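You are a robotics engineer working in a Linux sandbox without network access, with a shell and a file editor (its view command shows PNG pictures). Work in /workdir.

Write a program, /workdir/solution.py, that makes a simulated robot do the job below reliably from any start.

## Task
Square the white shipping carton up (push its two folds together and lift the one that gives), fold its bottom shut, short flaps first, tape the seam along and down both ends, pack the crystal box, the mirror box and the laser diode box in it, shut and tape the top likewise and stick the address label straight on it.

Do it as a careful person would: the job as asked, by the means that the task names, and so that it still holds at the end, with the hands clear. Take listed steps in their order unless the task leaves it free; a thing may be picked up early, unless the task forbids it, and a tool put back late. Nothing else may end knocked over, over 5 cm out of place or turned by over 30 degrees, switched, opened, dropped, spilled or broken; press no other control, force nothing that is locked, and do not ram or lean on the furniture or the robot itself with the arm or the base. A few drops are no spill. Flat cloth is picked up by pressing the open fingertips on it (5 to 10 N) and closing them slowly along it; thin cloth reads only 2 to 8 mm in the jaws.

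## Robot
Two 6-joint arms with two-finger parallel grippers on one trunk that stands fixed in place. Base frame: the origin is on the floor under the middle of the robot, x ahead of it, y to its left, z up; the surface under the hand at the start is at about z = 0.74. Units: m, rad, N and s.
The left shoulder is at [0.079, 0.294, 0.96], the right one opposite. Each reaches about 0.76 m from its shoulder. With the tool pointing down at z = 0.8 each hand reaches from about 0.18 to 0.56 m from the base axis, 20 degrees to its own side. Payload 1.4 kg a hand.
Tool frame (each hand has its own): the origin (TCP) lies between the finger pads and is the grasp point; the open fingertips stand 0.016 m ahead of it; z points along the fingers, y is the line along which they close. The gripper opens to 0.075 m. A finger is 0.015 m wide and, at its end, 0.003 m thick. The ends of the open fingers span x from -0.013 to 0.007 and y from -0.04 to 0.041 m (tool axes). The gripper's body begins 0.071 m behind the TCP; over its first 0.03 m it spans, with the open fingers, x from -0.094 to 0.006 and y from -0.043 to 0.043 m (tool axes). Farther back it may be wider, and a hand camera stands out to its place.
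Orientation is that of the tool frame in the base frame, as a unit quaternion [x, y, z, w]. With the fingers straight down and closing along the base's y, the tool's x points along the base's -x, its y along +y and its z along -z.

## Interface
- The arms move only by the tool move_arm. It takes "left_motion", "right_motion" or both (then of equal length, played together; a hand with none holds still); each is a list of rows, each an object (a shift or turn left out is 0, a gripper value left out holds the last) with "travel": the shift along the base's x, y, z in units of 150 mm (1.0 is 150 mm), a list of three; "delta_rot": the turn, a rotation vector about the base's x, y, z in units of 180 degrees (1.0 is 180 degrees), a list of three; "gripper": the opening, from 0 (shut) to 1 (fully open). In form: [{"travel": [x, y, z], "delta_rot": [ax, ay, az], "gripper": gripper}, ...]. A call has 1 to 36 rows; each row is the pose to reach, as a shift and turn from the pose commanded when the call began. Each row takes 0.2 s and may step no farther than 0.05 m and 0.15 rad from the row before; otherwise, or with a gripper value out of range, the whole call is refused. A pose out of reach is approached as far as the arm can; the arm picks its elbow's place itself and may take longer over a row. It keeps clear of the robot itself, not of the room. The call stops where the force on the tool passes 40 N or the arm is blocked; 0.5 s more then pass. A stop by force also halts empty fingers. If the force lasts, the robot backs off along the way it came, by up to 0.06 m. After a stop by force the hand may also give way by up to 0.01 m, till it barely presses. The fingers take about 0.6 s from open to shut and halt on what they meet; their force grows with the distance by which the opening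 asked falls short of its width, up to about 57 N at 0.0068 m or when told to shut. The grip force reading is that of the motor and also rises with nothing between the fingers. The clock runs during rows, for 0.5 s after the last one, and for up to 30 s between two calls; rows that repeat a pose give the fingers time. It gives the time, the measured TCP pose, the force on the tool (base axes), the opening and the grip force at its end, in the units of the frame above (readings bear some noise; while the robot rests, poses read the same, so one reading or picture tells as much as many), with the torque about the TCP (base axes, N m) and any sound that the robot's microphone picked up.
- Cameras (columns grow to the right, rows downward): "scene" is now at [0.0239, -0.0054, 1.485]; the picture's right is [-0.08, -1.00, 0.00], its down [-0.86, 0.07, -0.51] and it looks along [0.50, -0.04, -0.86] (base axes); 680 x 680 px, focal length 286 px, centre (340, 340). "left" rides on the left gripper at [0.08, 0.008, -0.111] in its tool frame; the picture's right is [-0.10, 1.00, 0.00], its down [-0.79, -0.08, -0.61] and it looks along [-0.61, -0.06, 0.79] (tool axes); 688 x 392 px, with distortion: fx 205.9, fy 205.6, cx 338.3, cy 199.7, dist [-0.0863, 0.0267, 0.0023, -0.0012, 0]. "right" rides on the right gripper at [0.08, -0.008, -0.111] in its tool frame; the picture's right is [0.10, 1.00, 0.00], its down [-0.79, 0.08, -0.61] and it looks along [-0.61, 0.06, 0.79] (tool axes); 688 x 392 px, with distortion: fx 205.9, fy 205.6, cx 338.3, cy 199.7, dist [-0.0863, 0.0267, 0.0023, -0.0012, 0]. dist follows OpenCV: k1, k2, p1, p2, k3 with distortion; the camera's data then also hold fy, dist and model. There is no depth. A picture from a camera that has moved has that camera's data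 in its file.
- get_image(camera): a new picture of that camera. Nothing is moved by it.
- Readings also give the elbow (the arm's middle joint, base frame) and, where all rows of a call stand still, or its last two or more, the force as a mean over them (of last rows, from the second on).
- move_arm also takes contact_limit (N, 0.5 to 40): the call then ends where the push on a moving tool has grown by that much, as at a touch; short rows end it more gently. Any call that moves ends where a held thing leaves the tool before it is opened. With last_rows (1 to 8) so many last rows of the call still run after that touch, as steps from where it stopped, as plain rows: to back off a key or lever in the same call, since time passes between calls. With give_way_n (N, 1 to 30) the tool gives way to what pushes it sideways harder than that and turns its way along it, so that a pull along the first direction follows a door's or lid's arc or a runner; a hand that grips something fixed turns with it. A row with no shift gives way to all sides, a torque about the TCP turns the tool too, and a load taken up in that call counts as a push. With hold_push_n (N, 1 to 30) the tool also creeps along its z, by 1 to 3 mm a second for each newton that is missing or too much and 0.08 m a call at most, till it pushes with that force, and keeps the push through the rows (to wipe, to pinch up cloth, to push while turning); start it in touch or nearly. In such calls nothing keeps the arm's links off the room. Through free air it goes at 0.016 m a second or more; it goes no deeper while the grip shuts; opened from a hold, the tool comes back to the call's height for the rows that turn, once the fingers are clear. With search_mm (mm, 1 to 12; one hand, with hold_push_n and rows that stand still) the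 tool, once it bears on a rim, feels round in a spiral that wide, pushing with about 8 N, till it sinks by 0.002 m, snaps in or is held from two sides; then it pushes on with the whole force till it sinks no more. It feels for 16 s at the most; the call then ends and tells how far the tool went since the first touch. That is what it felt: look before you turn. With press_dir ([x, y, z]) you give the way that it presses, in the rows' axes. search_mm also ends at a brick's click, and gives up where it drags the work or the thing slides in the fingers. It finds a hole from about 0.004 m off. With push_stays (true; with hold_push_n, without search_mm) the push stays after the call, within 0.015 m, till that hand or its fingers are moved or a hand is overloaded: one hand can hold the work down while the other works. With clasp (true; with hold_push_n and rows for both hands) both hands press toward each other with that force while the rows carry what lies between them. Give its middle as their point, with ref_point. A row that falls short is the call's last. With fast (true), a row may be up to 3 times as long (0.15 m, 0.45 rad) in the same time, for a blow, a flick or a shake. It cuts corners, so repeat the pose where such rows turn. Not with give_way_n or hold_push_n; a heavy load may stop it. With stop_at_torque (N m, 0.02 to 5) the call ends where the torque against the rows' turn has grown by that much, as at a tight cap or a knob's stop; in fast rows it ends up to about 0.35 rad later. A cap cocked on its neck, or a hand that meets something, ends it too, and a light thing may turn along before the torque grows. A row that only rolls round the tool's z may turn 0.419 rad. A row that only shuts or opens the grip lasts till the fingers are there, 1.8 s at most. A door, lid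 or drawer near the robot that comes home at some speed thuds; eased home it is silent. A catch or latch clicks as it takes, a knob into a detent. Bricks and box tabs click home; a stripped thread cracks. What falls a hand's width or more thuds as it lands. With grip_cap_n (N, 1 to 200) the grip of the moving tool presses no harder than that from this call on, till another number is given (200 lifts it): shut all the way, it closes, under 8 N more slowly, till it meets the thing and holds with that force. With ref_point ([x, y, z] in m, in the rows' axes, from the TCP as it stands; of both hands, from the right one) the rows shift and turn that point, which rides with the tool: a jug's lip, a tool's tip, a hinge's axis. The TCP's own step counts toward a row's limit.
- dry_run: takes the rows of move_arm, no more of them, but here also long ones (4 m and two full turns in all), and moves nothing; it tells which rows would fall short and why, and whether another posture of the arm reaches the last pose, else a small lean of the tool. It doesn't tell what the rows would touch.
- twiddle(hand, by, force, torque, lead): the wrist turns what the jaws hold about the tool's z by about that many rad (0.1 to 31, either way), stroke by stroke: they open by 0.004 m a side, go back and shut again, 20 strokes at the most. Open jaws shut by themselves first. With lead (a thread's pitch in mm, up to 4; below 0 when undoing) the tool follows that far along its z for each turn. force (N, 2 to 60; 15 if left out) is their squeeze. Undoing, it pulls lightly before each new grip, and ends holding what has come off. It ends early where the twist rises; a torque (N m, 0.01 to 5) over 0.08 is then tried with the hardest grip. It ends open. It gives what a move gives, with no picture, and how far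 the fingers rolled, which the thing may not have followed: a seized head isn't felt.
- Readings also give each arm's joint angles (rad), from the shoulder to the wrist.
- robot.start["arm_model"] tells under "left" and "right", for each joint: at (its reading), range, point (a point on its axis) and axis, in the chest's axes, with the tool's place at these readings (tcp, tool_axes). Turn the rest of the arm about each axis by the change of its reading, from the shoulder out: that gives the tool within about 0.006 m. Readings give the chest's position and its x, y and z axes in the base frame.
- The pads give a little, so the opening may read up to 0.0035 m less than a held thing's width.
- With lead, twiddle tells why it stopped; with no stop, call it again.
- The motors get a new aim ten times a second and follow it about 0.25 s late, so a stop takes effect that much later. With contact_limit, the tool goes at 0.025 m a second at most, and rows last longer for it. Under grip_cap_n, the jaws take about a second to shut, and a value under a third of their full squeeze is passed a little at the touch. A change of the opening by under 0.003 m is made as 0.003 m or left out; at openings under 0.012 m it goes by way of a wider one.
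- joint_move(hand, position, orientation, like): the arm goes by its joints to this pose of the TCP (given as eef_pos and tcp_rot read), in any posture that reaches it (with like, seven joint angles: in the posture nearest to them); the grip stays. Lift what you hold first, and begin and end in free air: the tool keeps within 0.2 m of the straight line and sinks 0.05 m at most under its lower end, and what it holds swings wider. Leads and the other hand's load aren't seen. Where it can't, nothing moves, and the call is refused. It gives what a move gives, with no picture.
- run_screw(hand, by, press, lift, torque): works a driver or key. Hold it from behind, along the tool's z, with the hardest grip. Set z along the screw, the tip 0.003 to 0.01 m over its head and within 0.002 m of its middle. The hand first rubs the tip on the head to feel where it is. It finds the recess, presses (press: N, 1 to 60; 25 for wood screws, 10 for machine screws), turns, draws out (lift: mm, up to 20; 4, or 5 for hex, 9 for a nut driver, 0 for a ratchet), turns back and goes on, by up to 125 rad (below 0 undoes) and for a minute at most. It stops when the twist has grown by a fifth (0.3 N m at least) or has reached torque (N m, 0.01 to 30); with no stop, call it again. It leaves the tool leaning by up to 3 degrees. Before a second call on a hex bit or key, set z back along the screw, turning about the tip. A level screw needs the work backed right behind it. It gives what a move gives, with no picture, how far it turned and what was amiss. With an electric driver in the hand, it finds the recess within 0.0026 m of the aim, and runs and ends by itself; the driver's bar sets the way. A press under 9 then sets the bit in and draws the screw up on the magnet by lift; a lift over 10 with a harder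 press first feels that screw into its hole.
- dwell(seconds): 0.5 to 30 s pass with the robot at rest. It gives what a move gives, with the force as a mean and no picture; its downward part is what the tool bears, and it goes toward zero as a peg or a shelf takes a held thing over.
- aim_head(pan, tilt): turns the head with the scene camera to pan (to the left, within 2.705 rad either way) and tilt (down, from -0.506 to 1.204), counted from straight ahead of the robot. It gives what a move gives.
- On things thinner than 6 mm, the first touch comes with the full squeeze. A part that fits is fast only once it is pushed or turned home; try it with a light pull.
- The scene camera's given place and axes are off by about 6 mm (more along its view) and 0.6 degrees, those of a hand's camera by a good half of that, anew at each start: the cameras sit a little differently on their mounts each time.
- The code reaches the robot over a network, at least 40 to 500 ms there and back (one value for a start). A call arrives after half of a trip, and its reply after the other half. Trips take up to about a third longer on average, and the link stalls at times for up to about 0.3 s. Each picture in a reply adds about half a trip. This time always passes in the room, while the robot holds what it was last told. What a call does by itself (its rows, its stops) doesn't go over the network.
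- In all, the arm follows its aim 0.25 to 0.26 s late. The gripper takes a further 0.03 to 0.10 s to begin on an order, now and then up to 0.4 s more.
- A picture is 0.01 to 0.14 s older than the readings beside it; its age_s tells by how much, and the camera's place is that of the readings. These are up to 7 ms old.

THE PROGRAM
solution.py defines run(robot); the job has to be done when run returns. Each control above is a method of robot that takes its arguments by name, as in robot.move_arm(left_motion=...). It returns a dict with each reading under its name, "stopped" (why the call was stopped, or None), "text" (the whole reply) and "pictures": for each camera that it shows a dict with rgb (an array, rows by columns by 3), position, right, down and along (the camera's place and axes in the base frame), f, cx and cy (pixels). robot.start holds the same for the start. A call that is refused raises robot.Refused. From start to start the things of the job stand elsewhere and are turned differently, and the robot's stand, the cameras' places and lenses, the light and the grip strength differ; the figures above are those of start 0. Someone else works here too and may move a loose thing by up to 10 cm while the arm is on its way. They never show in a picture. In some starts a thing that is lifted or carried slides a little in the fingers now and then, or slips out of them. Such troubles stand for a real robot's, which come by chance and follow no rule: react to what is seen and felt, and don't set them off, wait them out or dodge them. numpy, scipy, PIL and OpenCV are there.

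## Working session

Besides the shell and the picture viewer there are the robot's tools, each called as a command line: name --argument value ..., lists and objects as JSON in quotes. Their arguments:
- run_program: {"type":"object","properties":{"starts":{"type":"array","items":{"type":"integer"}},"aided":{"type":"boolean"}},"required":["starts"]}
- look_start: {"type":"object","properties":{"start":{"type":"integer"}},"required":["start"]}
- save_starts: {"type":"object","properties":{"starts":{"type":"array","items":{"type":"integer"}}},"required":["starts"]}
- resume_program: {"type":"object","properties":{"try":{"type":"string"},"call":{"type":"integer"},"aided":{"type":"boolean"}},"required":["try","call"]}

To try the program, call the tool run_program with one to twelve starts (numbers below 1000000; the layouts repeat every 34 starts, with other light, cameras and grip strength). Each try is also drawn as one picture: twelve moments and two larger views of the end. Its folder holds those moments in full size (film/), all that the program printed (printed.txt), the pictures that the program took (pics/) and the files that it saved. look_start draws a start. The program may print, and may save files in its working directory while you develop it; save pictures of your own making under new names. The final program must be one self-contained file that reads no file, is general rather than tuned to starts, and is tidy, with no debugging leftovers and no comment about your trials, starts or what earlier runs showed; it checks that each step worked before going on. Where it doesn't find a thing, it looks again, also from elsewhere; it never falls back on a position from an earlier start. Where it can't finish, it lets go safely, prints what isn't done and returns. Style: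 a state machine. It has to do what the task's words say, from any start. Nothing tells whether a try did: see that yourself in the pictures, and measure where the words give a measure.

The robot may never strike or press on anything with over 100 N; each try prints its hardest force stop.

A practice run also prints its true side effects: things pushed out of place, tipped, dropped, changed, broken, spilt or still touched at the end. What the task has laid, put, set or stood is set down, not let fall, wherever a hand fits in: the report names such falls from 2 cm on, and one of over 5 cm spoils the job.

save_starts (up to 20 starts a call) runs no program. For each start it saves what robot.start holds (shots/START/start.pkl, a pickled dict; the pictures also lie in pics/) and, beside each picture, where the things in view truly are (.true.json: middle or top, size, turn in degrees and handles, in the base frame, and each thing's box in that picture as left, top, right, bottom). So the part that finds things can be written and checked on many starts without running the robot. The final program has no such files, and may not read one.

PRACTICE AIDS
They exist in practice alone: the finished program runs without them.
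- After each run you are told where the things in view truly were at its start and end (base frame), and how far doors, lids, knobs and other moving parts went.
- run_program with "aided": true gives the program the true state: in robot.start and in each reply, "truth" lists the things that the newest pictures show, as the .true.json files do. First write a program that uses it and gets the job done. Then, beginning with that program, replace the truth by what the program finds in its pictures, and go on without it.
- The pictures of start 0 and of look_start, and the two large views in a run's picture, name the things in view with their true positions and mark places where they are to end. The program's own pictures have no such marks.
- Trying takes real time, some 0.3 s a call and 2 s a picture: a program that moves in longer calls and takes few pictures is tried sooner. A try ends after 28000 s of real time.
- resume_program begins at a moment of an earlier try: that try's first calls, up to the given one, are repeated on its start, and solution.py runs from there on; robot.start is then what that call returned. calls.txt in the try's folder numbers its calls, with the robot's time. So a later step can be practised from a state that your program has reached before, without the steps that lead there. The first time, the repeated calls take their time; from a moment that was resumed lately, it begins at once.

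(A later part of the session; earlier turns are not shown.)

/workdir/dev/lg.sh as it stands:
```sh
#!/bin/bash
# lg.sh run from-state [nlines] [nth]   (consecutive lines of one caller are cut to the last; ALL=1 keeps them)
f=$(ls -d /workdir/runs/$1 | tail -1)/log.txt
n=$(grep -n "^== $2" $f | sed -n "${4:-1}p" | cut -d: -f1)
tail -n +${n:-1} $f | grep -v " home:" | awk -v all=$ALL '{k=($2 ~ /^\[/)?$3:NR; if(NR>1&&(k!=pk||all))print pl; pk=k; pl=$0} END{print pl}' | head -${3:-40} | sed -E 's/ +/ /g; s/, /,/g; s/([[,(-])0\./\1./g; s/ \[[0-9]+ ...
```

```bash
cd /workdir; ALL=1 bash dev/lg.sh 194_start243 pack 400 | cut -c1-150 | head -50
```

```text
== pack top call 33 t 959 | 
 ? find_carton 0.103 up False ('(.390,-.074,.8)',90.0) T(.239,-.079,181.0)
 ? find_box laser diode box (.443,.268,146.4) T(.239,-.079,181.0)
 ease -.23375778290685328
 ? find_box laser diode box (.443,.269,158.0) T(.239,-.079,181.0)
 38 :936 l e[-2,-1,-3] F[0,0,1] g75 | C[.315,-.078,.792] y91 t90 w89
 39 :937 l e[0,-2,0] F[0,0,0] g75 | C[.315,-.078,.792] y91 t90 w89
 ? refine (.442,.274,152.8) T(.239,-.079,181.0)
 41 :942 l e[0,-2,0] F[0,0,1] g75 | C[.315,-.078,.792] y91 t90 w89
 42 :945 l e[-1,-2,-1] F[0,1,1] g30 | C[.315,-.078,.792] y91 t90 w89
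 43 :1235 l e[-2,-3,-6] F[-1,1,3] g30 H[-20,-1,3] gf13 | C[.315,-.078,.792] y91 t90 w89
 44 :1236 l e[-1,-3,-3] F[-1,1,2] g30 H[-20,-4,5] gf12 | C[.315,-.078,.792] y91 t90 w89
 45 :1237 l e[3,-3,2] F[0,0,0] g30 H[-23,-2,4] gf12 | C[.315,-.078,.792] y91 t90 w89
 46 :969 l e[2,-3,-1] F[-1,1,3] g67 | C[.315,-.078,.792] y91 t90 w89
 47 :970 l e[0,-4,-4] F[-1,1,4] g67 | C[.315,-.078,.792] y91 t90 w89
 ? find_box laser diode box (.397,.286,6.5) T(.239,-.079,181.0)
 ? find_box laser diode box (.397,.286,6.6) T(.239,-.079,181.0)
 51 :936 l e[-3,-1,-2] F[0,0,1] g75 | C[.315,-.078,.792] y91 t90 w89
 52 :937 l e[1,-2,0] F[0,0,0] g75 | C[.315,-.078,.792] y91 t90 w89
 ? refine (.395,.290,-.1) T(.239,-.079,181.0)
 54 :942 l e[2,-1,0] F[0,0,0] g75 | C[.315,-.078,.792] y91 t90 w89
 55 :945 l e[0,-1,-2] F[0,0,1] g29 | C[.315,-.078,.792] y91 t90 w89
 56 :1828 l e[-1,-1,-7] F[0,0,4] g29 H[2,-2,-3] gf12 | C[.315,-.078,.792] y91 t90 w89
 ? find_carton 0.103 up False ('(.390,-.074,.8)',90.0) T(.239,-.079,181.0)
 58 :1835 l e[-2,-1,-4] F[0,0,1] g29 H[5,-2,-1] gf13 | C[.315,-.078,.792] y91 t90 w89
 59 :1838 l e[0,-2,0] F[0,0,0] g29 m4 H[3,3,-4] gf13 | C[.315,-.078,.792] y91 t90 w89
 60 :1839 l e[0,-3,1] F[0,0,0] g29 m4 H[7,1,-1] gf13 | C[.315,-.078,.792] y91 t90 w89
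 61 :1839 l e[-1,-1,0] F[0,0,0] g29 m12 H[6,0,-1] gf13 | C[.315,-.078,.792] y91 t90 w89
 62 :1839 l e[1,-1,2] F[0,0,-1] g29 m17 H[5,0,0] gf12 | C[.315,-.078,.792] y91 t90 w89
 63 :1840 l e[-1,-1,-1] F[0,0,-1] g29 m18 H[5,2,-1] gf13 | C[.315,-.078,.792] y91 t90 w89
 64 :1844 l e[0,-2,-2] F[0,0,1] g55 m18 | C[.315,-.078,.792] y91 t90 w89
 65 :1845 l e[0,-2,-5] F[0,1,2] g55 | C[.315,-.077,.792] y91 t90 w89
== check_packing top call 65 t 1025 | C[.315,-.077,.792] y91 t90 w89
 66 :1852 l e[-1,1,-3] F[0,0,0] g55 | C[.315,-.077,.792] y91 t90 w89
 68 :1854 l e[1,-3,0] F[0,1,1] g55 | C[.315,-.077,.792] y91 t90 w89
== fold_short_flaps top call 70 t 1034 | C[.315,-.077,.792] y91 t90 w89
END C[.315,-.077,.792] y91 t90 w89 {'left': [1.1,2.1,-.9,-4.1,-1.7,2.9,-21.2,-2.8,7.7],'right': [.0,-1.9,3.4,-.1,-.2,-8.0,13.5,6.6,-1.5]}
```

```bash
cd /workdir; python3 dev/build.py final; python3 dev/unused.py; awk 'length>120' solution.py; cp solution.py dev/final_6.py; rm -rf dev/src_final6; cp -r src dev/src_final6; grep -h "held thing" runs/*/printed.txt | sed 's/(stopped in row [0-9]*//' | sort | uniq -c | sort -rn | cut -c1-110; grep -l "pack: the arm was stopped" runs/*/printed.txt; for f in $(grep -l "held thing" runs/*/log.txt); do grep -H "held thing" $f | grep " l e" | cut -c1-100; done | head -20
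```

```text
unused run
undefined set()
     52 tape: the arm was stopped  (right hand): the held thing left the tool; the commanded pose is now the m
     13 pack: the arm was stopped  (left hand): the held thing left the tool; the commanded pose is now the me
      5 return_gun: the arm was stopped  (right hand): the held thing left the tool; the commanded pose is now
      5 make_room: the arm was stopped  (left hand): the held thing left the tool; the commanded pose is now t
      2 clear_gun: the arm was stopped  (right hand): the held thing left the tool; the commanded pose is now 
      1 turn_gun: the arm was stopped  (right hand): the held thing left the tool; the commanded pose is now t
      1 !! 522.7  stopped in row 1 (right hand): the held thing left the tool; the commanded pose is now the m
      1 !! 240.7 bend stopped in row 3 (left hand): the held thing left the tool; the commanded pose is now th
      1 !! 239.7 bend stopped in row 2 (left hand): the held thing left the tool; the commanded pose is now th
      1 !! 238.6 bend stopped in row 2 (left hand): the held thing left the tool; the commanded pose is now th
      1 !! 238.4 bend stopped in row 2 (left hand): the held thing left the tool; the commanded pose is now th
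      1 !! 238.2 bend stopped in row 2 (left hand): the held thing left the tool; the commanded pose is now th
runs/084_start20/printed.txt
runs/140_start114/printed.txt
runs/140_start64/printed.txt
runs/149_start101/printed.txt
runs/152_start183/printed.txt
runs/158_start201/printed.txt
runs/158_start204/printed.txt
runs/158_start205/printed.txt
runs/162_start207/printed.txt
runs/171_start224/printed.txt
runs/171_start226/printed.txt
runs/187_start248/printed.txt
runs/188_start243/printed.txt
runs/091_start1/log.txt:  40 [64] make_room:1007 l e[0,0,0] a0 F[0,0,0] g24 m44  stopped in row 3 (l
runs/102_start35/log.txt:  40 [61] make_room:1021 l e[0,0,0] a0 F[0,0,0] g24 m44  stopped in row 3 (
runs/140_start114/log.txt:  467 [872] pack:1667 l e[0,0,0] a0 F[0,0,0] g33 m42  stopped in row 3 (le
runs/152_start183/log.txt:  354 [723] pack:1686 l e[0,0,0] a0 F[0,0,0] g10 m36  stopped in row 3 (le
runs/158_start201/log.txt:  357 [720] pack:1692 l e[0,0,0] a0 F[0,0,0] g18 m36  stopped in row 5 (le
runs/158_start204/log.txt:  55 [91] set_aside:1122<make_room:1099 l e[0,0,0] a0 F[0,0,0] g24 m51  st
runs/158_start204/log.txt:  375 [754] pack:1686 l e[0,0,0] a0 F[0,0,0] g34 m67  stopped in row 3 (le
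runs/158_start204/log.txt:  419 [836] pack:1686 l e[0,0,0] a0 F[0,0,0] g19 m34  stopped in row 3 (le
runs/158_start204/log.txt:  441 [873] pack:1686 l e[0,0,0] a0 F[0,0,0] g27 m31  stopped in row 3 (le
runs/158_start205/log.txt:  479 [886] pack:1686 l e[0,0,0] a0 F[0,0,0] g8 m45  stopped in row 3 (lef
runs/158_start205/log.txt:  503 [927] pack:1692 l e[0,0,0] a0 F[0,0,0] g27 m39  stopped in row 15 (l
runs/162_start207/log.txt:  386 [800] pack:1699 l e[0,0,0] a0 F[0,0,0] g33 m39  stopped in row 3 (le
runs/175_start238/log.txt:  41 [70] set_aside:1164<make_room:1141 l e[0,0,0] a0 F[0,0,0] g27 m35  st
```

run_program --starts '[254,255,256,257,258,259]' --aided false

```text
start 254: the program ran to its end; ended at 1570 s after 776 calls; force stops 3, the hardest at 40 N; side effects: none; picture: runs/195_start254/film.png
truly, at the start (base frame, m): crystal box middle [0.357, -0.049, 0.757], turned 149.0 degrees; white shipping carton inside top [0.478, -0.137, 0.818], turned -89.0 degrees; mirror box middle [0.458, 0.1, 0.757], turned -125.0 degrees; laser diode box middle [0.444, 0.243, 0.755], turned 61.0 degrees; address label middle [0.59, 0.167, 0.815], turned -90.0 degrees; white shipping carton left bottom flap middle [0.437, -0.103, 0.748], turned to 0.0 degrees (shut 90.0, open 0.0); white shipping carton front bottom flap middle [0.433, -0.138, 0.742], turned to 0.0 degrees (shut 90.0, open 0.0); white shipping carton left wall middle [0.522, -0.101, 0.748], turned to 2.0 degrees (shut 90.0, open 0.0); white shipping carton back bottom flap middle [0.435, -0.288, 0.751], turned to 0.0 degrees (shut 90.0, open 0.0); white shipping carton back wall middle [0.524, -0.286, 0.751], turned to 178.0 degrees (shut 90.0, open 0.0); white shipping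 carton left top flap middle [0.607, -0.1, 0.748], turned to 0.0 degrees (shut 90.0, open 0.0); white shipping carton front top flap middle [0.611, -0.135, 0.742], turned to 0.0 degrees (shut 90.0, open 0.0); white shipping carton back top flap middle [0.613, -0.285, 0.751], turned to 0.0 degrees (shut 90.0, open 0.0); label feeder middle [0.616, 0.167, 0.777], turned -90.0 degrees
truly, at the end (base frame, m): white shipping carton middle [0.515, -0.141, 0.792], turned -95.0 degrees; address label middle [0.468, -0.138, 0.845], turned 178.0 degrees; white shipping carton right wall middle [0.43, -0.247, 0.792], turned to 90.1 degrees (shut 90.0, open 0.0); white shipping carton right top flap middle [0.433, -0.209, 0.839], turned to 89.9 degrees (shut 90.0, open 0.0); red tape gun middle [0.517, -0.513, 0.769], turned 10.0 degrees; white shipping carton back top flap middle [0.4, -0.132, 0.843], turned to 90.2 degrees (shut 90.0, open 0.0); white shipping carton back wall middle [0.362, -0.129, 0.792], turned to 89.9 degrees (shut 90.0, open 0.0)
truly, parts that move: white shipping carton left bottom flap turns from 90 (shut) to 0 (open) degrees: 0 at the start, 0 to 99.2 on the way, 89.7 at the end; white shipping carton front bottom flap turns from 90 (shut) to 0 (open) degrees: 0 at the start, -9.7 to 90.3 on the way, 90 at the end; white shipping carton left wall turns from 90 (shut) to 0 (open) degrees: 2 at the start, 2 to 135 on the way, 90.1 at the end; white shipping carton back bottom flap turns from 90 (shut) to 0 (open) degrees: 0 at the start, -20.3 to 90.3 on the way, 90 at the end; white shipping carton back wall turns from 90 (shut) to 0 (open) degrees: 178 at the start, 45 to 178 on the way, 89.9 at the end; white shipping carton left top flap turns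 from 90 (shut) to 0 (open) degrees: 0 at the start, 0 to 103 on the way, 89.9 at the end; white shipping carton front top flap turns from 90 (shut) to 0 (open) degrees: 0 at the start, -10.7 to 90.3 on the way, 90.2 at the end; white shipping carton back top flap turns from 90 (shut) to 0 (open) degrees: 0 at the start, -19.3 to 90.3 on the way, 90.2 at the end
square_up: the arm was stopped (stopped in row 9 (left hand): the force on the tool passed its limit at 40 N (the readings are from after the stop); the commanded pose is now the measured one)
square_up: the arm was stopped (stopped in row 9 (left hand): the force on the tool passed its limit at 40 N (the readings are from after the stop); the commanded pose is now the measured one)
square_up: the arm was stopped (stopped in row 9 (left hand): the force on the tool passed its limit at 40 N (the readings are from after the stop); the commanded pose is now the measured one)
The job is done.

start 255: the program ran to its end; ended at 1306 s after 660 calls; force stops 0; side effects: none; picture: runs/195_start255/film.png
truly, at the start (base frame, m): white shipping carton middle [0.45, 0.009, 0.742], turned -61.0 degrees; crystal box middle [0.453, 0.232, 0.757], turned 172.0 degrees; white shipping carton inside top [0.411, -0.012, 0.818], turned -61.0 degrees; mirror box middle [0.364, 0.2, 0.757], turned 110.0 degrees; laser diode box middle [0.372, 0.328, 0.755], turned 4.0 degrees; address label middle [0.628, 0.215, 0.815], turned -103.0 degrees; white shipping carton left bottom flap middle [0.358, -0.001, 0.748], turned to 0.0 degrees (shut 90.0, open 0.0); white shipping carton front bottom flap middle [0.372, -0.034, 0.742], turned to 0.0 degrees (shut 90.0, open 0.0); white shipping carton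 left wall middle [0.433, 0.04, 0.748], turned to 2.0 degrees (shut 90.0, open 0.0); white shipping carton back bottom flap middle [0.444, -0.165, 0.751], turned to 0.0 degrees (shut 90.0, open 0.0); white shipping carton left top flap middle [0.507, 0.081, 0.748], turned to 0.0 degrees (shut 90.0, open 0.0); white shipping carton back wall middle [0.522, -0.122, 0.751], turned to 178.0 degrees (shut 90.0, open 0.0); white shipping carton front top flap middle [0.527, 0.052, 0.742], turned to 0.0 degrees (shut 90.0, open 0.0); white shipping carton back top flap middle [0.6, -0.079, 0.751], turned to 0.0 degrees (shut 90.0, open 0.0); label feeder middle [0.654, 0.209, 0.777], turned -103.0 degrees
truly, at the end (base frame, m): white shipping carton middle [0.515, -0.146, 0.792], turned -96.0 degrees; address label middle [0.463, -0.154, 0.845], turned 174.0 degrees; white shipping carton right wall middle [0.426, -0.249, 0.792], turned to 89.8 degrees (shut 90.0, open 0.0); white shipping carton right top flap middle [0.431, -0.211, 0.839], turned to 89.8 degrees (shut 90.0, open 0.0); white shipping carton back top flap middle [0.4, -0.134, 0.843], turned to 90.1 degrees (shut 90.0, open 0.0); red tape gun middle [0.535, -0.398, 0.769], turned -13.0 degrees; white shipping carton back wall middle [0.362, -0.129, 0.792], turned to 90.2 degrees (shut 90.0, open 0.0)
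truly, parts that move: white shipping carton left bottom flap turns from 90 (shut) to 0 (open) degrees: 0 at the start, -1 to 95.7 on the way, 89.7 at the end; white shipping carton front bottom flap turns from 90 (shut) to 0 (open) degrees: 0 at the start, -1.4 to 90.3 on the way, 90 at the end; white shipping carton left wall turns from 90 (shut) to 0 (open) degrees: 2 at the start, 2 to 135 on the way, 89.8 at the end; white shipping carton back bottom flap turns from 90 (shut) to 0 (open) degrees: 0 at the start, -21.6 to 90.3 on the way, 90 at the end; white shipping carton left top flap turns from 90 (shut) to 0 (open) degrees: 0 at the start, -0.3 to 98.1 on the way, 89.8 at the end; white shipping carton back wall turns from 90 (shut) to 0 (open) degrees: 178 at the start, 45 to 178 on the way, 90.2 at the end; white shipping carton front top flap turns from 90 (shut) to 0 (open) degrees: 0 at the start, -10.7 to 90.3 on the way, 90.1 at the end; white shipping carton back top flap turns from 90 (shut) to 0 (open) degrees: 0 at the start, -21 to 90.3 on the way, 90.1 at the end
The job is done.

start 256: the program ran to its end; ended at 1579 s after 777 calls; force stops 1, the hardest at 40 N; side effects: none; picture: runs/195_start256/film.png
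truly, at the start (base frame, m): white shipping carton middle [0.447, -0.11, 0.742], turned 16.0 degrees; crystal box middle [0.497, 0.323, 0.757], turned 172.0 degrees; white shipping carton inside top [0.459, -0.153, 0.818], turned 16.0 degrees; mirror box middle [0.412, 0.103, 0.757], turned 162.0 degrees; laser diode box middle [0.353, 0.196, 0.755], turned -171.0 degrees; address label middle [0.499, 0.163, 0.815], turned -91.0 degrees; white shipping carton left wall middle [0.413, -0.12, 0.748], turned to 2.0 degrees (shut 90.0, open 0.0); white shipping carton left top flap middle [0.39, -0.039, 0.748], turned to 0.0 degrees (shut 90.0, open 0.0); white shipping carton front top flap middle [0.423, -0.025, 0.742], turned to 0.0 degrees (shut 90.0, open 0.0); white shipping carton left bottom flap middle [0.437, -0.202, 0.748], turned to 0.0 degrees (shut 90.0, open 0.0); label feeder middle [0.525, 0.163, 0.777], turned -91.0 degrees; white shipping carton front bottom flap middle [0.472, -0.196, 0.742], turned to 0.0 degrees (shut 90.0, open 0.0); white shipping carton back wall middle [0.591, -0.069, 0.751], turned to 178.0 degrees (shut 90.0, open 0.0); white shipping carton back top flap middle [0.567, 0.016, 0.751], turned to 0.0 degrees (shut 90.0, open 0.0); white shipping carton back bottom flap middle [0.616, -0.154, 0.751], turned to 0.0 degrees (shut 90.0, open 0.0); red tape gun middle [0.512, -0.439, 0.769], turned 5.0 degrees
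truly, at the end (base frame, m): white shipping carton middle [0.517, -0.141, 0.793], turned -96.0 degrees; address label middle [0.463, -0.139, 0.845], turned 175.0 degrees; white shipping carton right wall middle [0.429, -0.245, 0.792], turned to 89.6 degrees (shut 90.0, open 0.0); white shipping carton right top flap middle [0.432, -0.207, 0.839], turned to 89.8 degrees (shut 90.0, open 0.0); label feeder middle [0.525, 0.163, 0.777], turned -91.0 degrees; red tape gun middle [0.524, -0.448, 0.769], turned 5.0 degrees; white shipping carton back top flap middle [0.401, -0.13, 0.843], turned to 90.1 degrees (shut 90.0, open 0.0); white shipping carton back wall middle [0.363, -0.127, 0.792], turned to 90.4 degrees (shut 90.0, open 0.0); white shipping carton left top flap middle [0.447, -0.061, 0.839], turned to 89.8 degrees (shut 90.0, open 0.0)
truly, parts that move: white shipping carton left wall turns from 90 (shut) to 0 (open) degrees: 2 at the start, 2 to 135 on the way, 89.6 at the end; white shipping carton left top flap turns from 90 (shut) to 0 (open) degrees: 0 at the start, 0 to 99.9 on the way, 89.8 at the end; white shipping carton front top flap turns from 90 (shut) to 0 (open) degrees: 0 at the start, -10.5 to 90.3 on the way, 90.1 at the end; white shipping carton left bottom flap turns from 90 (shut) to 0 (open) degrees: 0 at the start, -0.3 to 97.6 on the way, 89.7 at the end; white shipping carton front bottom flap turns from 90 (shut) to 0 (open) degrees: 0 at the start, -0.9 to 90.3 on the way, 90 at the end; white shipping carton back wall turns from 90 (shut) to 0 (open) degrees: 178 at the start, 45 to 178 on the way, 90.4 at the end; white shipping carton back top flap turns from 90 (shut) to 0 (open) degrees: 0 at the start, -21.3 to 90.3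 on the way, 90.1 at the end; white shipping carton back bottom flap turns from 90 (shut) to 0 (open) degrees: 0 at the start, -21.6 to 90.3 on the way, 90 at the end
square_up: the arm was stopped (stopped in row 9 (left hand): the force on the tool passed its limit at 40 N (the readings are from after the stop); the commanded pose is now the measured one)
pack: the arm was stopped (stopped in row 3 (left hand): the held thing left the tool; the commanded pose is now the measured one)
pack: the arm was stopped (stopped in row 5 (left hand): the held thing left the tool; the commanded pose is now the measured one)
The job is done.

start 257: the program ran to its end; ended at 1334 s after 684 calls; force stops 0; side effects: none; picture: runs/195_start257/film.png
truly, at the start (base frame, m): white shipping carton middle [0.476, -0.135, 0.742], turned -108.0 degrees; crystal box middle [0.378, 0.076, 0.757], turned -38.0 degrees; white shipping carton inside top [0.434, -0.122, 0.818], turned -108.0 degrees; mirror box middle [0.506, 0.037, 0.757], turned -86.0 degrees; laser diode box middle [0.479, 0.206, 0.755], turned -70.0 degrees; address label middle [0.622, 0.098, 0.815], turned -90.0 degrees; white shipping carton front bottom flap middle [0.392, -0.108, 0.742], turned to 0.0 degrees (shut 90.0, open 0.0); white shipping carton left bottom flap middle [0.406, -0.076, 0.748], turned to 0.0 degrees (shut 90.0, open 0.0); white shipping carton back bottom flap middle [0.347, -0.251, 0.751], turned to 0.0 degrees (shut 90.0, open 0.0); white shipping carton left wall middle [0.487, -0.102, 0.748], turned to 2.0 degrees (shut 90.0, open 0.0); white shipping carton back wall middle [0.431, -0.278, 0.751], turned to 178.0 degrees (shut 90.0, open 0.0);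 white shipping carton left top flap middle [0.568, -0.127, 0.748], turned to 0.0 degrees (shut 90.0, open 0.0); white shipping carton front top flap middle [0.561, -0.162, 0.742], turned to 0.0 degrees (shut 90.0, open 0.0); label feeder middle [0.648, 0.098, 0.777], turned -90.0 degrees; white shipping carton back top flap middle [0.516, -0.305, 0.751], turned to 0.0 degrees (shut 90.0, open 0.0)
truly, at the end (base frame, m): white shipping carton middle [0.515, -0.145, 0.792], turned -97.0 degrees; address label middle [0.473, -0.143, 0.845], turned 176.0 degrees; white shipping carton right wall middle [0.426, -0.248, 0.792], turned to 89.6 degrees (shut 90.0, open 0.0); white shipping carton right top flap middle [0.43, -0.21, 0.839], turned to 89.7 degrees (shut 90.0, open 0.0); red tape gun middle [0.532, -0.452, 0.769], turned 16.0 degrees; white shipping carton back top flap middle [0.401, -0.133, 0.843], turned to 90.0 degrees (shut 90.0, open 0.0); white shipping carton back wall middle [0.363, -0.129, 0.792], turned to 90.4 degrees (shut 90.0, open 0.0); white shipping carton left top flap middle [0.448, -0.064, 0.839], turned to 89.7 degrees (shut 90.0, open 0.0)
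truly, parts that move: white shipping carton front bottom flap turns from 90 (shut) to 0 (open) degrees: 0 at the start, -9.8 to 90.3 on the way, 90 at the end; white shipping carton left bottom flap turns from 90 (shut) to 0 (open) degrees: 0 at the start, -0.1 to 95.9 on the way, 89.7 at the end; white shipping carton back bottom flap turns from 90 (shut) to 0 (open) degrees: 0 at the start, -21 to 90.3 on the way, 90 at the end; white shipping carton left wall turns from 90 (shut) to 0 (open) degrees: 2 at the start, 2 to 135 on the way, 89.6 at the end; white shipping carton back wall turns from 90 (shut) to 0 (open) degrees: 178 at the start, 45 to 178 on the way, 90.4 at the end; white shipping carton left top flap turns from 90 (shut) to 0 (open) degrees: 0 at the start, -0.6 to 98.6 on the way, 89.7 at the end; white shipping carton front top flap turns from 90 (shut) to 0 (open) degrees: 0 at the start, -10.3 to 90.3 on the way, 90 at the end; white shipping carton back top flap turns from 90 (shut) to 0 (open) degrees: 0 at the start, -20.5 to 90.3 on the way, 90 at the end
The job is done.

start 258: the program ran to its end; ended at 1758 s after 822 calls; force stops 0; side effects: none; picture: runs/195_start258/film.png
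truly, at the start (base frame, m): white shipping carton middle [0.41, -0.111, 0.742], turned -88.0 degrees; crystal box middle [0.315, 0.209, 0.757], turned 171.0 degrees; white shipping carton inside top [0.365, -0.113, 0.818], turned -88.0 degrees; mirror box middle [0.371, 0.118, 0.757], turned -10.0 degrees; laser diode box middle [0.462, 0.199, 0.755], turned 42.0 degrees; address label middle [0.578, 0.125, 0.815], turned -105.0 degrees; white shipping carton left bottom flap middle [0.324, -0.079, 0.748], turned to 0.0 degrees (shut 90.0, open 0.0); white shipping carton front bottom flap middle [0.321, -0.114, 0.742], turned to 0.0 degrees (shut 90.0, open 0.0); white shipping carton left wall middle [0.409, -0.076, 0.748], turned to 2.0 degrees (shut 90.0, open 0.0); white shipping carton left top flap middle [0.493, -0.073, 0.748], turned to 0.0 degrees (shut 90.0, open 0.0); white shipping carton back bottom flap middle [0.326, -0.264, 0.751], turned to 0.0 degrees (shut 90.0, open 0.0); white shipping carton front top flap middle [0.498, -0.108, 0.742], turned to 0.0 degrees (shut 90.0, open 0.0); white shipping carton back wall middle [0.415, -0.261, 0.751], turned to 178.0 degrees (shut 90.0, open 0.0); label feeder middle [0.604, 0.119, 0.777], turned -105.0 degrees; white shipping carton back top flap middle [0.503, -0.258, 0.751], turned to 0.0 degrees (shut 90.0, open 0.0)
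truly, at the end (base frame, m): white shipping carton middle [0.514, -0.149, 0.792], turned -96.0 degrees; address label middle [0.465, -0.147, 0.845], turned 174.0 degrees; white shipping carton right wall middle [0.425, -0.252, 0.792], turned to 89.8 degrees (shut 90.0, open 0.0); white shipping carton right top flap middle [0.429, -0.214, 0.839], turned to 89.8 degrees (shut 90.0, open 0.0); red tape gun middle [0.547, -0.506, 0.769], turned -5.0 degrees; white shipping carton back top flap middle [0.399, -0.137, 0.843], turned to 90.1 degrees (shut 90.0, open 0.0); white shipping carton back wall middle [0.361, -0.133, 0.792], turned to 90.2 degrees (shut 90.0, open 0.0)
truly, parts that move: white shipping carton left bottom flap turns from 90 (shut) to 0 (open) degrees: 0 at the start, -0.4 to 97.4 on the way, 89.7 at the end; white shipping carton front bottom flap turns from 90 (shut) to 0 (open) degrees: 0 at the start, -1.2 to 90.3 on the way, 90 at the end; white shipping carton left wall turns from 90 (shut) to 0 (open) degrees: 2 at the start, 2 to 135 on the way, 89.8 at the end; white shipping carton left top flap turns from 90 (shut) to 0 (open) degrees: 0 at the start, 0 to 101 on the way, 89.8 at the end; white shipping carton back bottom flap turns from 90 (shut) to 0 (open) degrees: 0 at the start, -21.7 to 90.3 on the way, 90 at the end; white shipping carton front top flap turns from 90 (shut) to 0 (open) degrees: 0 at the start, -10.9 to 90.3 on the way, 90.1 at the end; white shipping carton back wall turns from 90 (shut) to 0 (open) degrees: 178 at the start, 45 to 178 on the way, 90.2 at the end; white shipping carton back top flap turns from 90 (shut) to 0 (open) degrees: 0 at the start, -21.5 to 90.3 on the way, 90.1 at the end
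pack: the arm was stopped (stopped in row 4 (left hand): the held thing left the tool; the commanded pose is now the measured one)
pack: the laser diode box is not in the fingers
pack: something is in the way to the laser diode box
pack: something is in the way to the laser diode box
pack: the laser diode box had to be dragged within reach
tape: the arm was stopped (stopped in row 22 (right hand): the held thing left the tool; the commanded pose is now the measured one)
The job is done.

start 259: the program ran to its end; ended at 1268 s after 651 calls; force stops 0; side effects: none; picture: runs/195_start259/film.png
truly, at the start (base frame, m): white shipping carton middle [0.335, -0.019, 0.742], turned -62.0 degrees; crystal box middle [0.458, 0.381, 0.757], turned -109.0 degrees; white shipping carton inside top [0.295, -0.04, 0.818], turned -62.0 degrees; mirror box middle [0.347, 0.241, 0.757], turned -78.0 degrees; laser diode box middle [0.242, 0.257, 0.755], turned -59.0 degrees; address label middle [0.441, 0.209, 0.815], turned -92.0 degrees; white shipping carton left bottom flap middle [0.243, -0.028, 0.748], turned to 0.0 degrees (shut 90.0, open 0.0); white shipping carton left wall middle [0.318, 0.012, 0.748], turned to 2.0 degrees (shut 90.0, open 0.0); white shipping carton front bottom flap middle [0.256, -0.061, 0.742], turned to 0.0 degrees (shut 90.0, open 0.0); white shipping carton left top flap middle [0.393, 0.051, 0.748], turned to 0.0 degrees (shut 90.0, open 0.0); white shipping carton front top flap middle [0.413, 0.022, 0.742], turned to 0.0 degrees (shut 90.0, open 0.0); white shipping carton back bottom flap middle [0.326, -0.193, 0.751], turned to 0.0 degrees (shut 90.0, open 0.0); white shipping carton back wall middle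 [0.405, -0.152, 0.751], turned to 178.0 degrees (shut 90.0, open 0.0); white shipping carton back top flap middle [0.483, -0.11, 0.751], turned to 0.0 degrees (shut 90.0, open 0.0); label feeder middle [0.467, 0.208, 0.777], turned -92.0 degrees; leaflet middle [0.676, -0.007, 0.873], turned -92.0 degrees
truly, at the end (base frame, m): white shipping carton middle [0.514, -0.146, 0.792], turned -96.0 degrees; address label middle [0.463, -0.151, 0.845], turned 175.0 degrees; red tape gun middle [0.405, -0.427, 0.769], turned -2.0 degrees; label feeder middle [0.467, 0.208, 0.777], turned -93.0 degrees; white shipping carton right wall middle [0.425, -0.249, 0.792], turned to 89.2 degrees (shut 90.0, open 0.0); white shipping carton right top flap middle [0.429, -0.211, 0.839], turned to 89.8 degrees (shut 90.0, open 0.0); white shipping carton back top flap middle [0.399, -0.135, 0.843], turned to 90.1 degrees (shut 90.0, open 0.0); white shipping carton back wall middle [0.361, -0.131, 0.792], turned to 90.8 degrees (shut 90.0, open 0.0)
truly, parts that move: white shipping carton left bottom flap turns from 90 (shut) to 0 (open) degrees: 0 at the start, -0.2 to 95.1 on the way, 89.7 at the end; white shipping carton left wall turns from 90 (shut) to 0 (open) degrees: 2 at the start, 2 to 135 on the way, 89.2 at the end; white shipping carton front bottom flap turns from 90 (shut) to 0 (open) degrees: 0 at the start, -1.5 to 90.3 on the way, 90 at the end; white shipping carton left top flap turns from 90 (shut) to 0 (open) degrees: 0 at the start, -0.7 to 98.4 on the way, 89.8 at the end; white shipping carton front top flap turns from 90 (shut) to 0 (open) degrees: 0 at the start, -10.9 to 90.3 on the way, 90.1 at the end; white shipping carton back bottom flap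 turns from 90 (shut) to 0 (open) degrees: 0 at the start, -20.6 to 90.3 on the way, 90 at the end; white shipping carton back wall turns from 90 (shut) to 0 (open) degrees: 178 at the start, 45 to 178 on the way, 90.8 at the end; white shipping carton back top flap turns from 90 (shut) to 0 (open) degrees: 0 at the start, -20.6 to 90.3 on the way, 90.1 at the end
The job is done.
```

```bash
cd /workdir; python3 dev/proof.py 195_; cp /tmp/t.png /tmp/a.png; python3 dev/proof.py 188_; python3 - <<'E'
import cv2,numpy as np
a,b=cv2.imread('/tmp/a.png'),cv2.imread('/tmp/t.png'); w=max(a.shape[1],b.shape[1])
cv2.imwrite('/tmp/t.png',np.vstack([np.pad(x,((0,0),(0,w-x.shape[1]),(0,0))) for x in (b,a)]))
E
```

```text
(no output)
```

View /tmp/t.png

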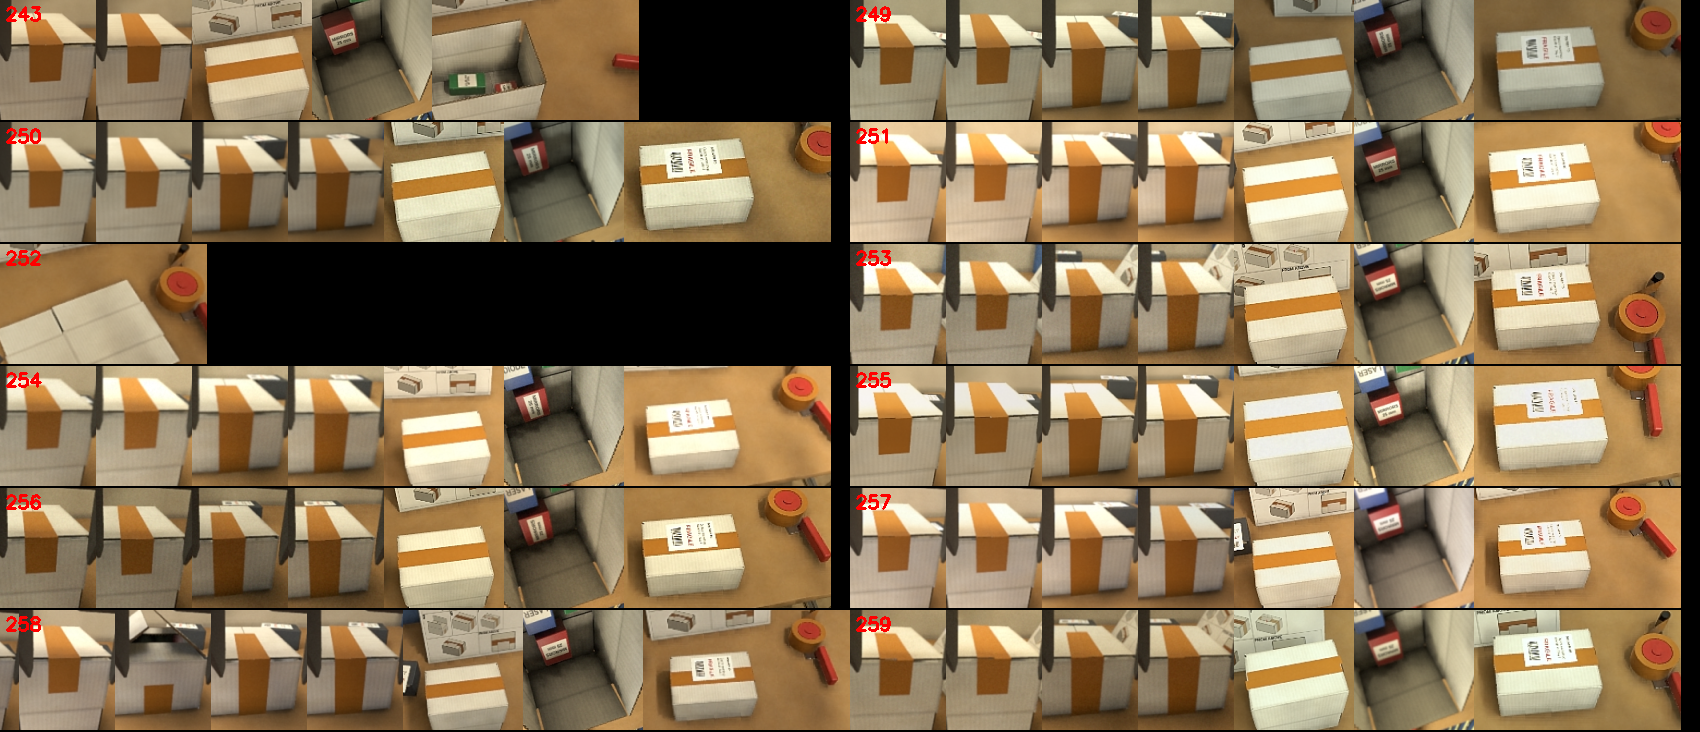

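```bash
cd /workdir; for f in $(grep -l "square_up.*passed its limit" runs/*/log.txt | tail -4); do echo $f; grep -m1 -B6 "square_up.*passed its limit" $f | sed -E 's/ +/ /g; s/, /,/g' | cut -c1-420; done; grep -c "square_up: the arm was stopped" runs/1[6-9]*/printed.txt | grep -v ":0"; grep -c "did not give" runs/1[6-9]*/printed.txt | grep -v ":0"; grep -n "def sag" -A16 src/10_kin.py
```

```text
runs/140_start66/log.txt
 ? find_flat (0.420,-0.171,0.9) T(0.419,-0.098,0.0)
 109 [159] square_up:1347 l e[-4,6,-4] a2 F[1,-2,-3] g0 m45 r e[0,2,0] a0 F[0,0,0] g75 m35 | C[0.419,-0.098,0.742] y-90 t0 rz0.744 w2
 110 [161] square_up:1348 l e[-4,6,-5] a2 F[1,-1,-2] g0 m42 r e[1,0,4] a0 F[0,0,-2] g75 m41 | C[0.419,-0.098,0.742] y-90 t0 rz0.744 w2
 111 [163] square_up:1349 l e[-5,5,6] a1 F[6,-8,-13] g0 m42 r e[1,0,3] a0 F[0,0,-1] g75 m41 | C[0.419,-0.098,0.742] y-90 t0 rz0.744 w2
 112 [165] square_up:1354 l e[-3,4,1] a1 F[2,-3,-6] g0 m42 r e[3,-17,2] a4 F[0,3,-1] g75 m34 | C[0.421,-0.086,0.742] y-90 t0 rz0.744 w2
 113 [167] square_up:1356 l e[-3,2,2] a1 F[2,-9,-5] g0 m42 r e[1,2,0] a2 F[0,6,0] g75 m36 | C[0.421,-0.086,0.75] y-90 t4 rz0.767 w2
 114 [170] square_up:1356 l e[0,0,0] a0 F[0,0,0] g0 m43 r e[0,0,0] a0 F[0,0,0] g75 m38 stopped in row 9 (left hand): the force on the tool passed its limit at 40 N (the readings are from after the stop); the commanded pose is now the measured one | C[0.416,-0.13,0.742] y-89 t0 rz0.744 w2
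runs/152_start186/log.txt
 ? find_flat (0.419,-0.173,-1.1) T(0.421,-0.099,-2.0)
 95 [136] square_up:1366 l e[-4,5,-4] a2 F[1,-1,-2] g0 m52 r e[-3,0,0] a0 F[0,0,0] g75 m30 | C[0.421,-0.099,0.742] y-92 t0 rz0.744 w2
 96 [138] square_up:1367 l e[-5,4,-4] a2 F[1,-1,-1] g0 m49 r e[2,-2,2] a0 F[0,0,-1] g75 m41 | C[0.421,-0.099,0.742] y-92 t0 rz0.744 w2
 97 [140] square_up:1368 l e[-5,4,5] a1 F[5,-6,-10] g0 m49 r e[2,-1,2] a0 F[0,0,-1] g75 m41 | C[0.421,-0.099,0.742] y-92 t0 rz0.744 w2
 98 [142] square_up:1373 l e[-5,4,-1] a1 F[2,-3,-5] g0 m49 r e[3,-19,1] a3 F[0,3,0] g75 m34 | C[0.423,-0.09,0.742] y-92 t0 rz0.744 w2
 99 [144] square_up:1375 l e[-6,2,0] a1 F[2,-8,-5] g0 m49 r e[0,-1,-1] a1 F[0,7,1] g75 m36 | C[0.422,-0.09,0.75] y-93 t4 rz0.767 w2
 100 [146] square_up:1375 l e[0,0,0] a0 F[0,0,0] g0 m48 r e[0,0,0] a0 F[0,0,0] g75 m37 stopped in row 9 (left hand): the force on the tool passed its limit at 40 N (the readings are from after the stop); the commanded pose is now the measured one | C[0.426,-0.085,0.742] y-93 t0 rz0.744 w2
runs/166_start212/log.txt
 81 [123] square_up:1390 l e[-4,5,-6] a2 F[0,0,0] g0 m46 r e[-2,0,0] a0 F[0,0,0] g74 m32 | C[0.42,-0.096,0.742] y-90 t0 rz0.744 w2
 82 [125] square_up:1391 l e[-4,5,-5] a2 F[0,-1,-1] g0 m43 r e[1,1,3] a0 F[0,0,-2] g74 m42 | C[0.42,-0.096,0.742] y-90 t0 rz0.744 w2
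 83 [126] square_up:1392 l e[-5,5,7] a2 F[7,-9,-14] g0 m44 r e[2,0,3] a0 F[0,0,-1] g74 m42 | C[0.42,-0.096,0.742] y-90 t0 rz0.744 w2
 84 [129] square_up:1397 l e[-5,5,0] a2 F[3,-4,-7] g0 m44 r e[4,-15,1] a3 F[0,2,-1] g74 m35 | C[0.421,-0.085,0.742] y-90 t0 rz0.744 w2
 85 [130] square_up:1399 l e[-6,3,1] a1 F[3,-10,-7] g0 m44 r e[0,4,-1] a2 F[0,6,1] g74 m37 | C[0.421,-0.083,0.75] y-90 t4 rz0.767 w2
 STOP {'stopped': 'stopped in row 9 (left hand): the force on the tool passed its limit at 40 N (the readings are from after the stop); the commanded pose is now the measured one','time_s': 133.0,'left_eef_pos': [0.3951,0.0328,0.7596],'left_tcp_rot': [-0.089,0.917,-0.301,0.247],'left_wrist_force': [1.0,0.4,0.0],'left_moment': [0.02,0.03,0.05],'left_finger_gap': 0.0,'left_grip_force': 39.2,'left_joint angles': [0.529,
 86 [133] square_up:1399 l e[0,0,0] a0 F[0,0,0] g0 m42 r e[0,0,0] a0 F[0,0,0] g74 m38 stopped in row 9 (left hand): the force on the tool passed its limit at 40 N (the readings are from after the stop); the commanded pose is now the measured one | C[0.422,-0.082,0.742] y-91 t0 rz0.744 w2
runs/175_start237/log.txt
 152 [267] square_up:1418 l e[-4,6,-6] a2 F[0,-1,-1] g0 m46 r e[-1,0,1] a0 F[0,0,-1] g74 m31 | C[0.371,-0.207,0.742] y-160 t0 w2
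 153 [269] square_up:1419 l e[-5,5,-7] a2 F[0,0,0] g0 m44 r e[2,0,2] a1 F[0,0,-1] g74 m44 | C[0.371,-0.207,0.742] y-160 t0 w2
 154 [271] square_up:1420 l e[-5,5,8] a2 F[6,-10,-14] g0 m45 r e[2,0,2] a0 F[0,0,-1] g74 m44 | C[0.371,-0.207,0.742] y-160 t0 w2
 155 [273] square_up:1425 l e[-5,5,0] a2 F[3,-4,-6] g0 m44 r e[1,-17,0] a3 F[0,3,0] g74 m37 | C[0.371,-0.207,0.742] y-160 t0 w2
 156 [275] square_up:1427 l e[-5,3,0] a2 F[3,-9,-6] g0 m44 r e[0,2,-1] a2 F[0,6,0] g75 m39 | C[0.371,-0.207,0.742] y-160 t0 w2
 STOP {'stopped': 'stopped in row 9 (left hand): the force on the tool passed its limit at 40 N (the readings are from after the stop); the commanded pose is now the measured one','time_s': 277.9,'left_eef_pos': [0.3874,0.0364,0.7476],'left_tcp_rot': [-0.11,0.927,-0.283,0.22],'left_wrist_force': [1.1,0.7,-0.3],'left_moment': [0.07,0.0,0.03],'left_finger_gap': 0.0,'left_grip_force': 40.9,'left_joint angles': [0.532,0.
 157 [278] square_up:1427 l e[0,0,0] a0 F[0,0,0] g0 m43 r e[0,0,0] a0 F[0,0,0] g74 m41 stopped in row 9 (left hand): the force on the tool passed its limit at 40 N (the readings are from after the stop); the commanded pose is now the measured one | C[0.371,-0.207,0.742] y-160 t0 w2
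runs/166_start212/printed.txt:2
runs/171_start223/printed.txt:1
runs/174_start237/printed.txt:1
runs/175_start237/printed.txt:2
runs/195_start254/printed.txt:3
runs/195_start256/printed.txt:1
runs/171_start227/printed.txt:1
runs/172_start229/printed.txt:1
runs/172_start231/printed.txt:1
runs/172_start234/printed.txt:1
runs/173_start229/printed.txt:1
49:def sag(hand, p, R, point, force):
50-    """How far the soft joints give at a pose under a force on a point of the tool."""
51-    q = joints(hand, p, R)
52-    p, R = tool_pose(hand, q)
53-    torque = np.zeros(6)
54-    for i, nudge in enumerate(1e-4 * np.eye(6)):
55-        p1, R1 = tool_pose(hand, q + nudge)
56-        torque[i] = (p1 + R1 @ R.T @ (point - p) - point) @ force / 1e-4
57-    return torque / STIFFNESS
58-
59-
60-def at(point, R, grip=None, local=TIP):
61-    """The waypoint that brings a point of the tool to a place."""
62-    return np.asarray(point, float) - R @ np.asarray(local, float), R, grip
63-
```

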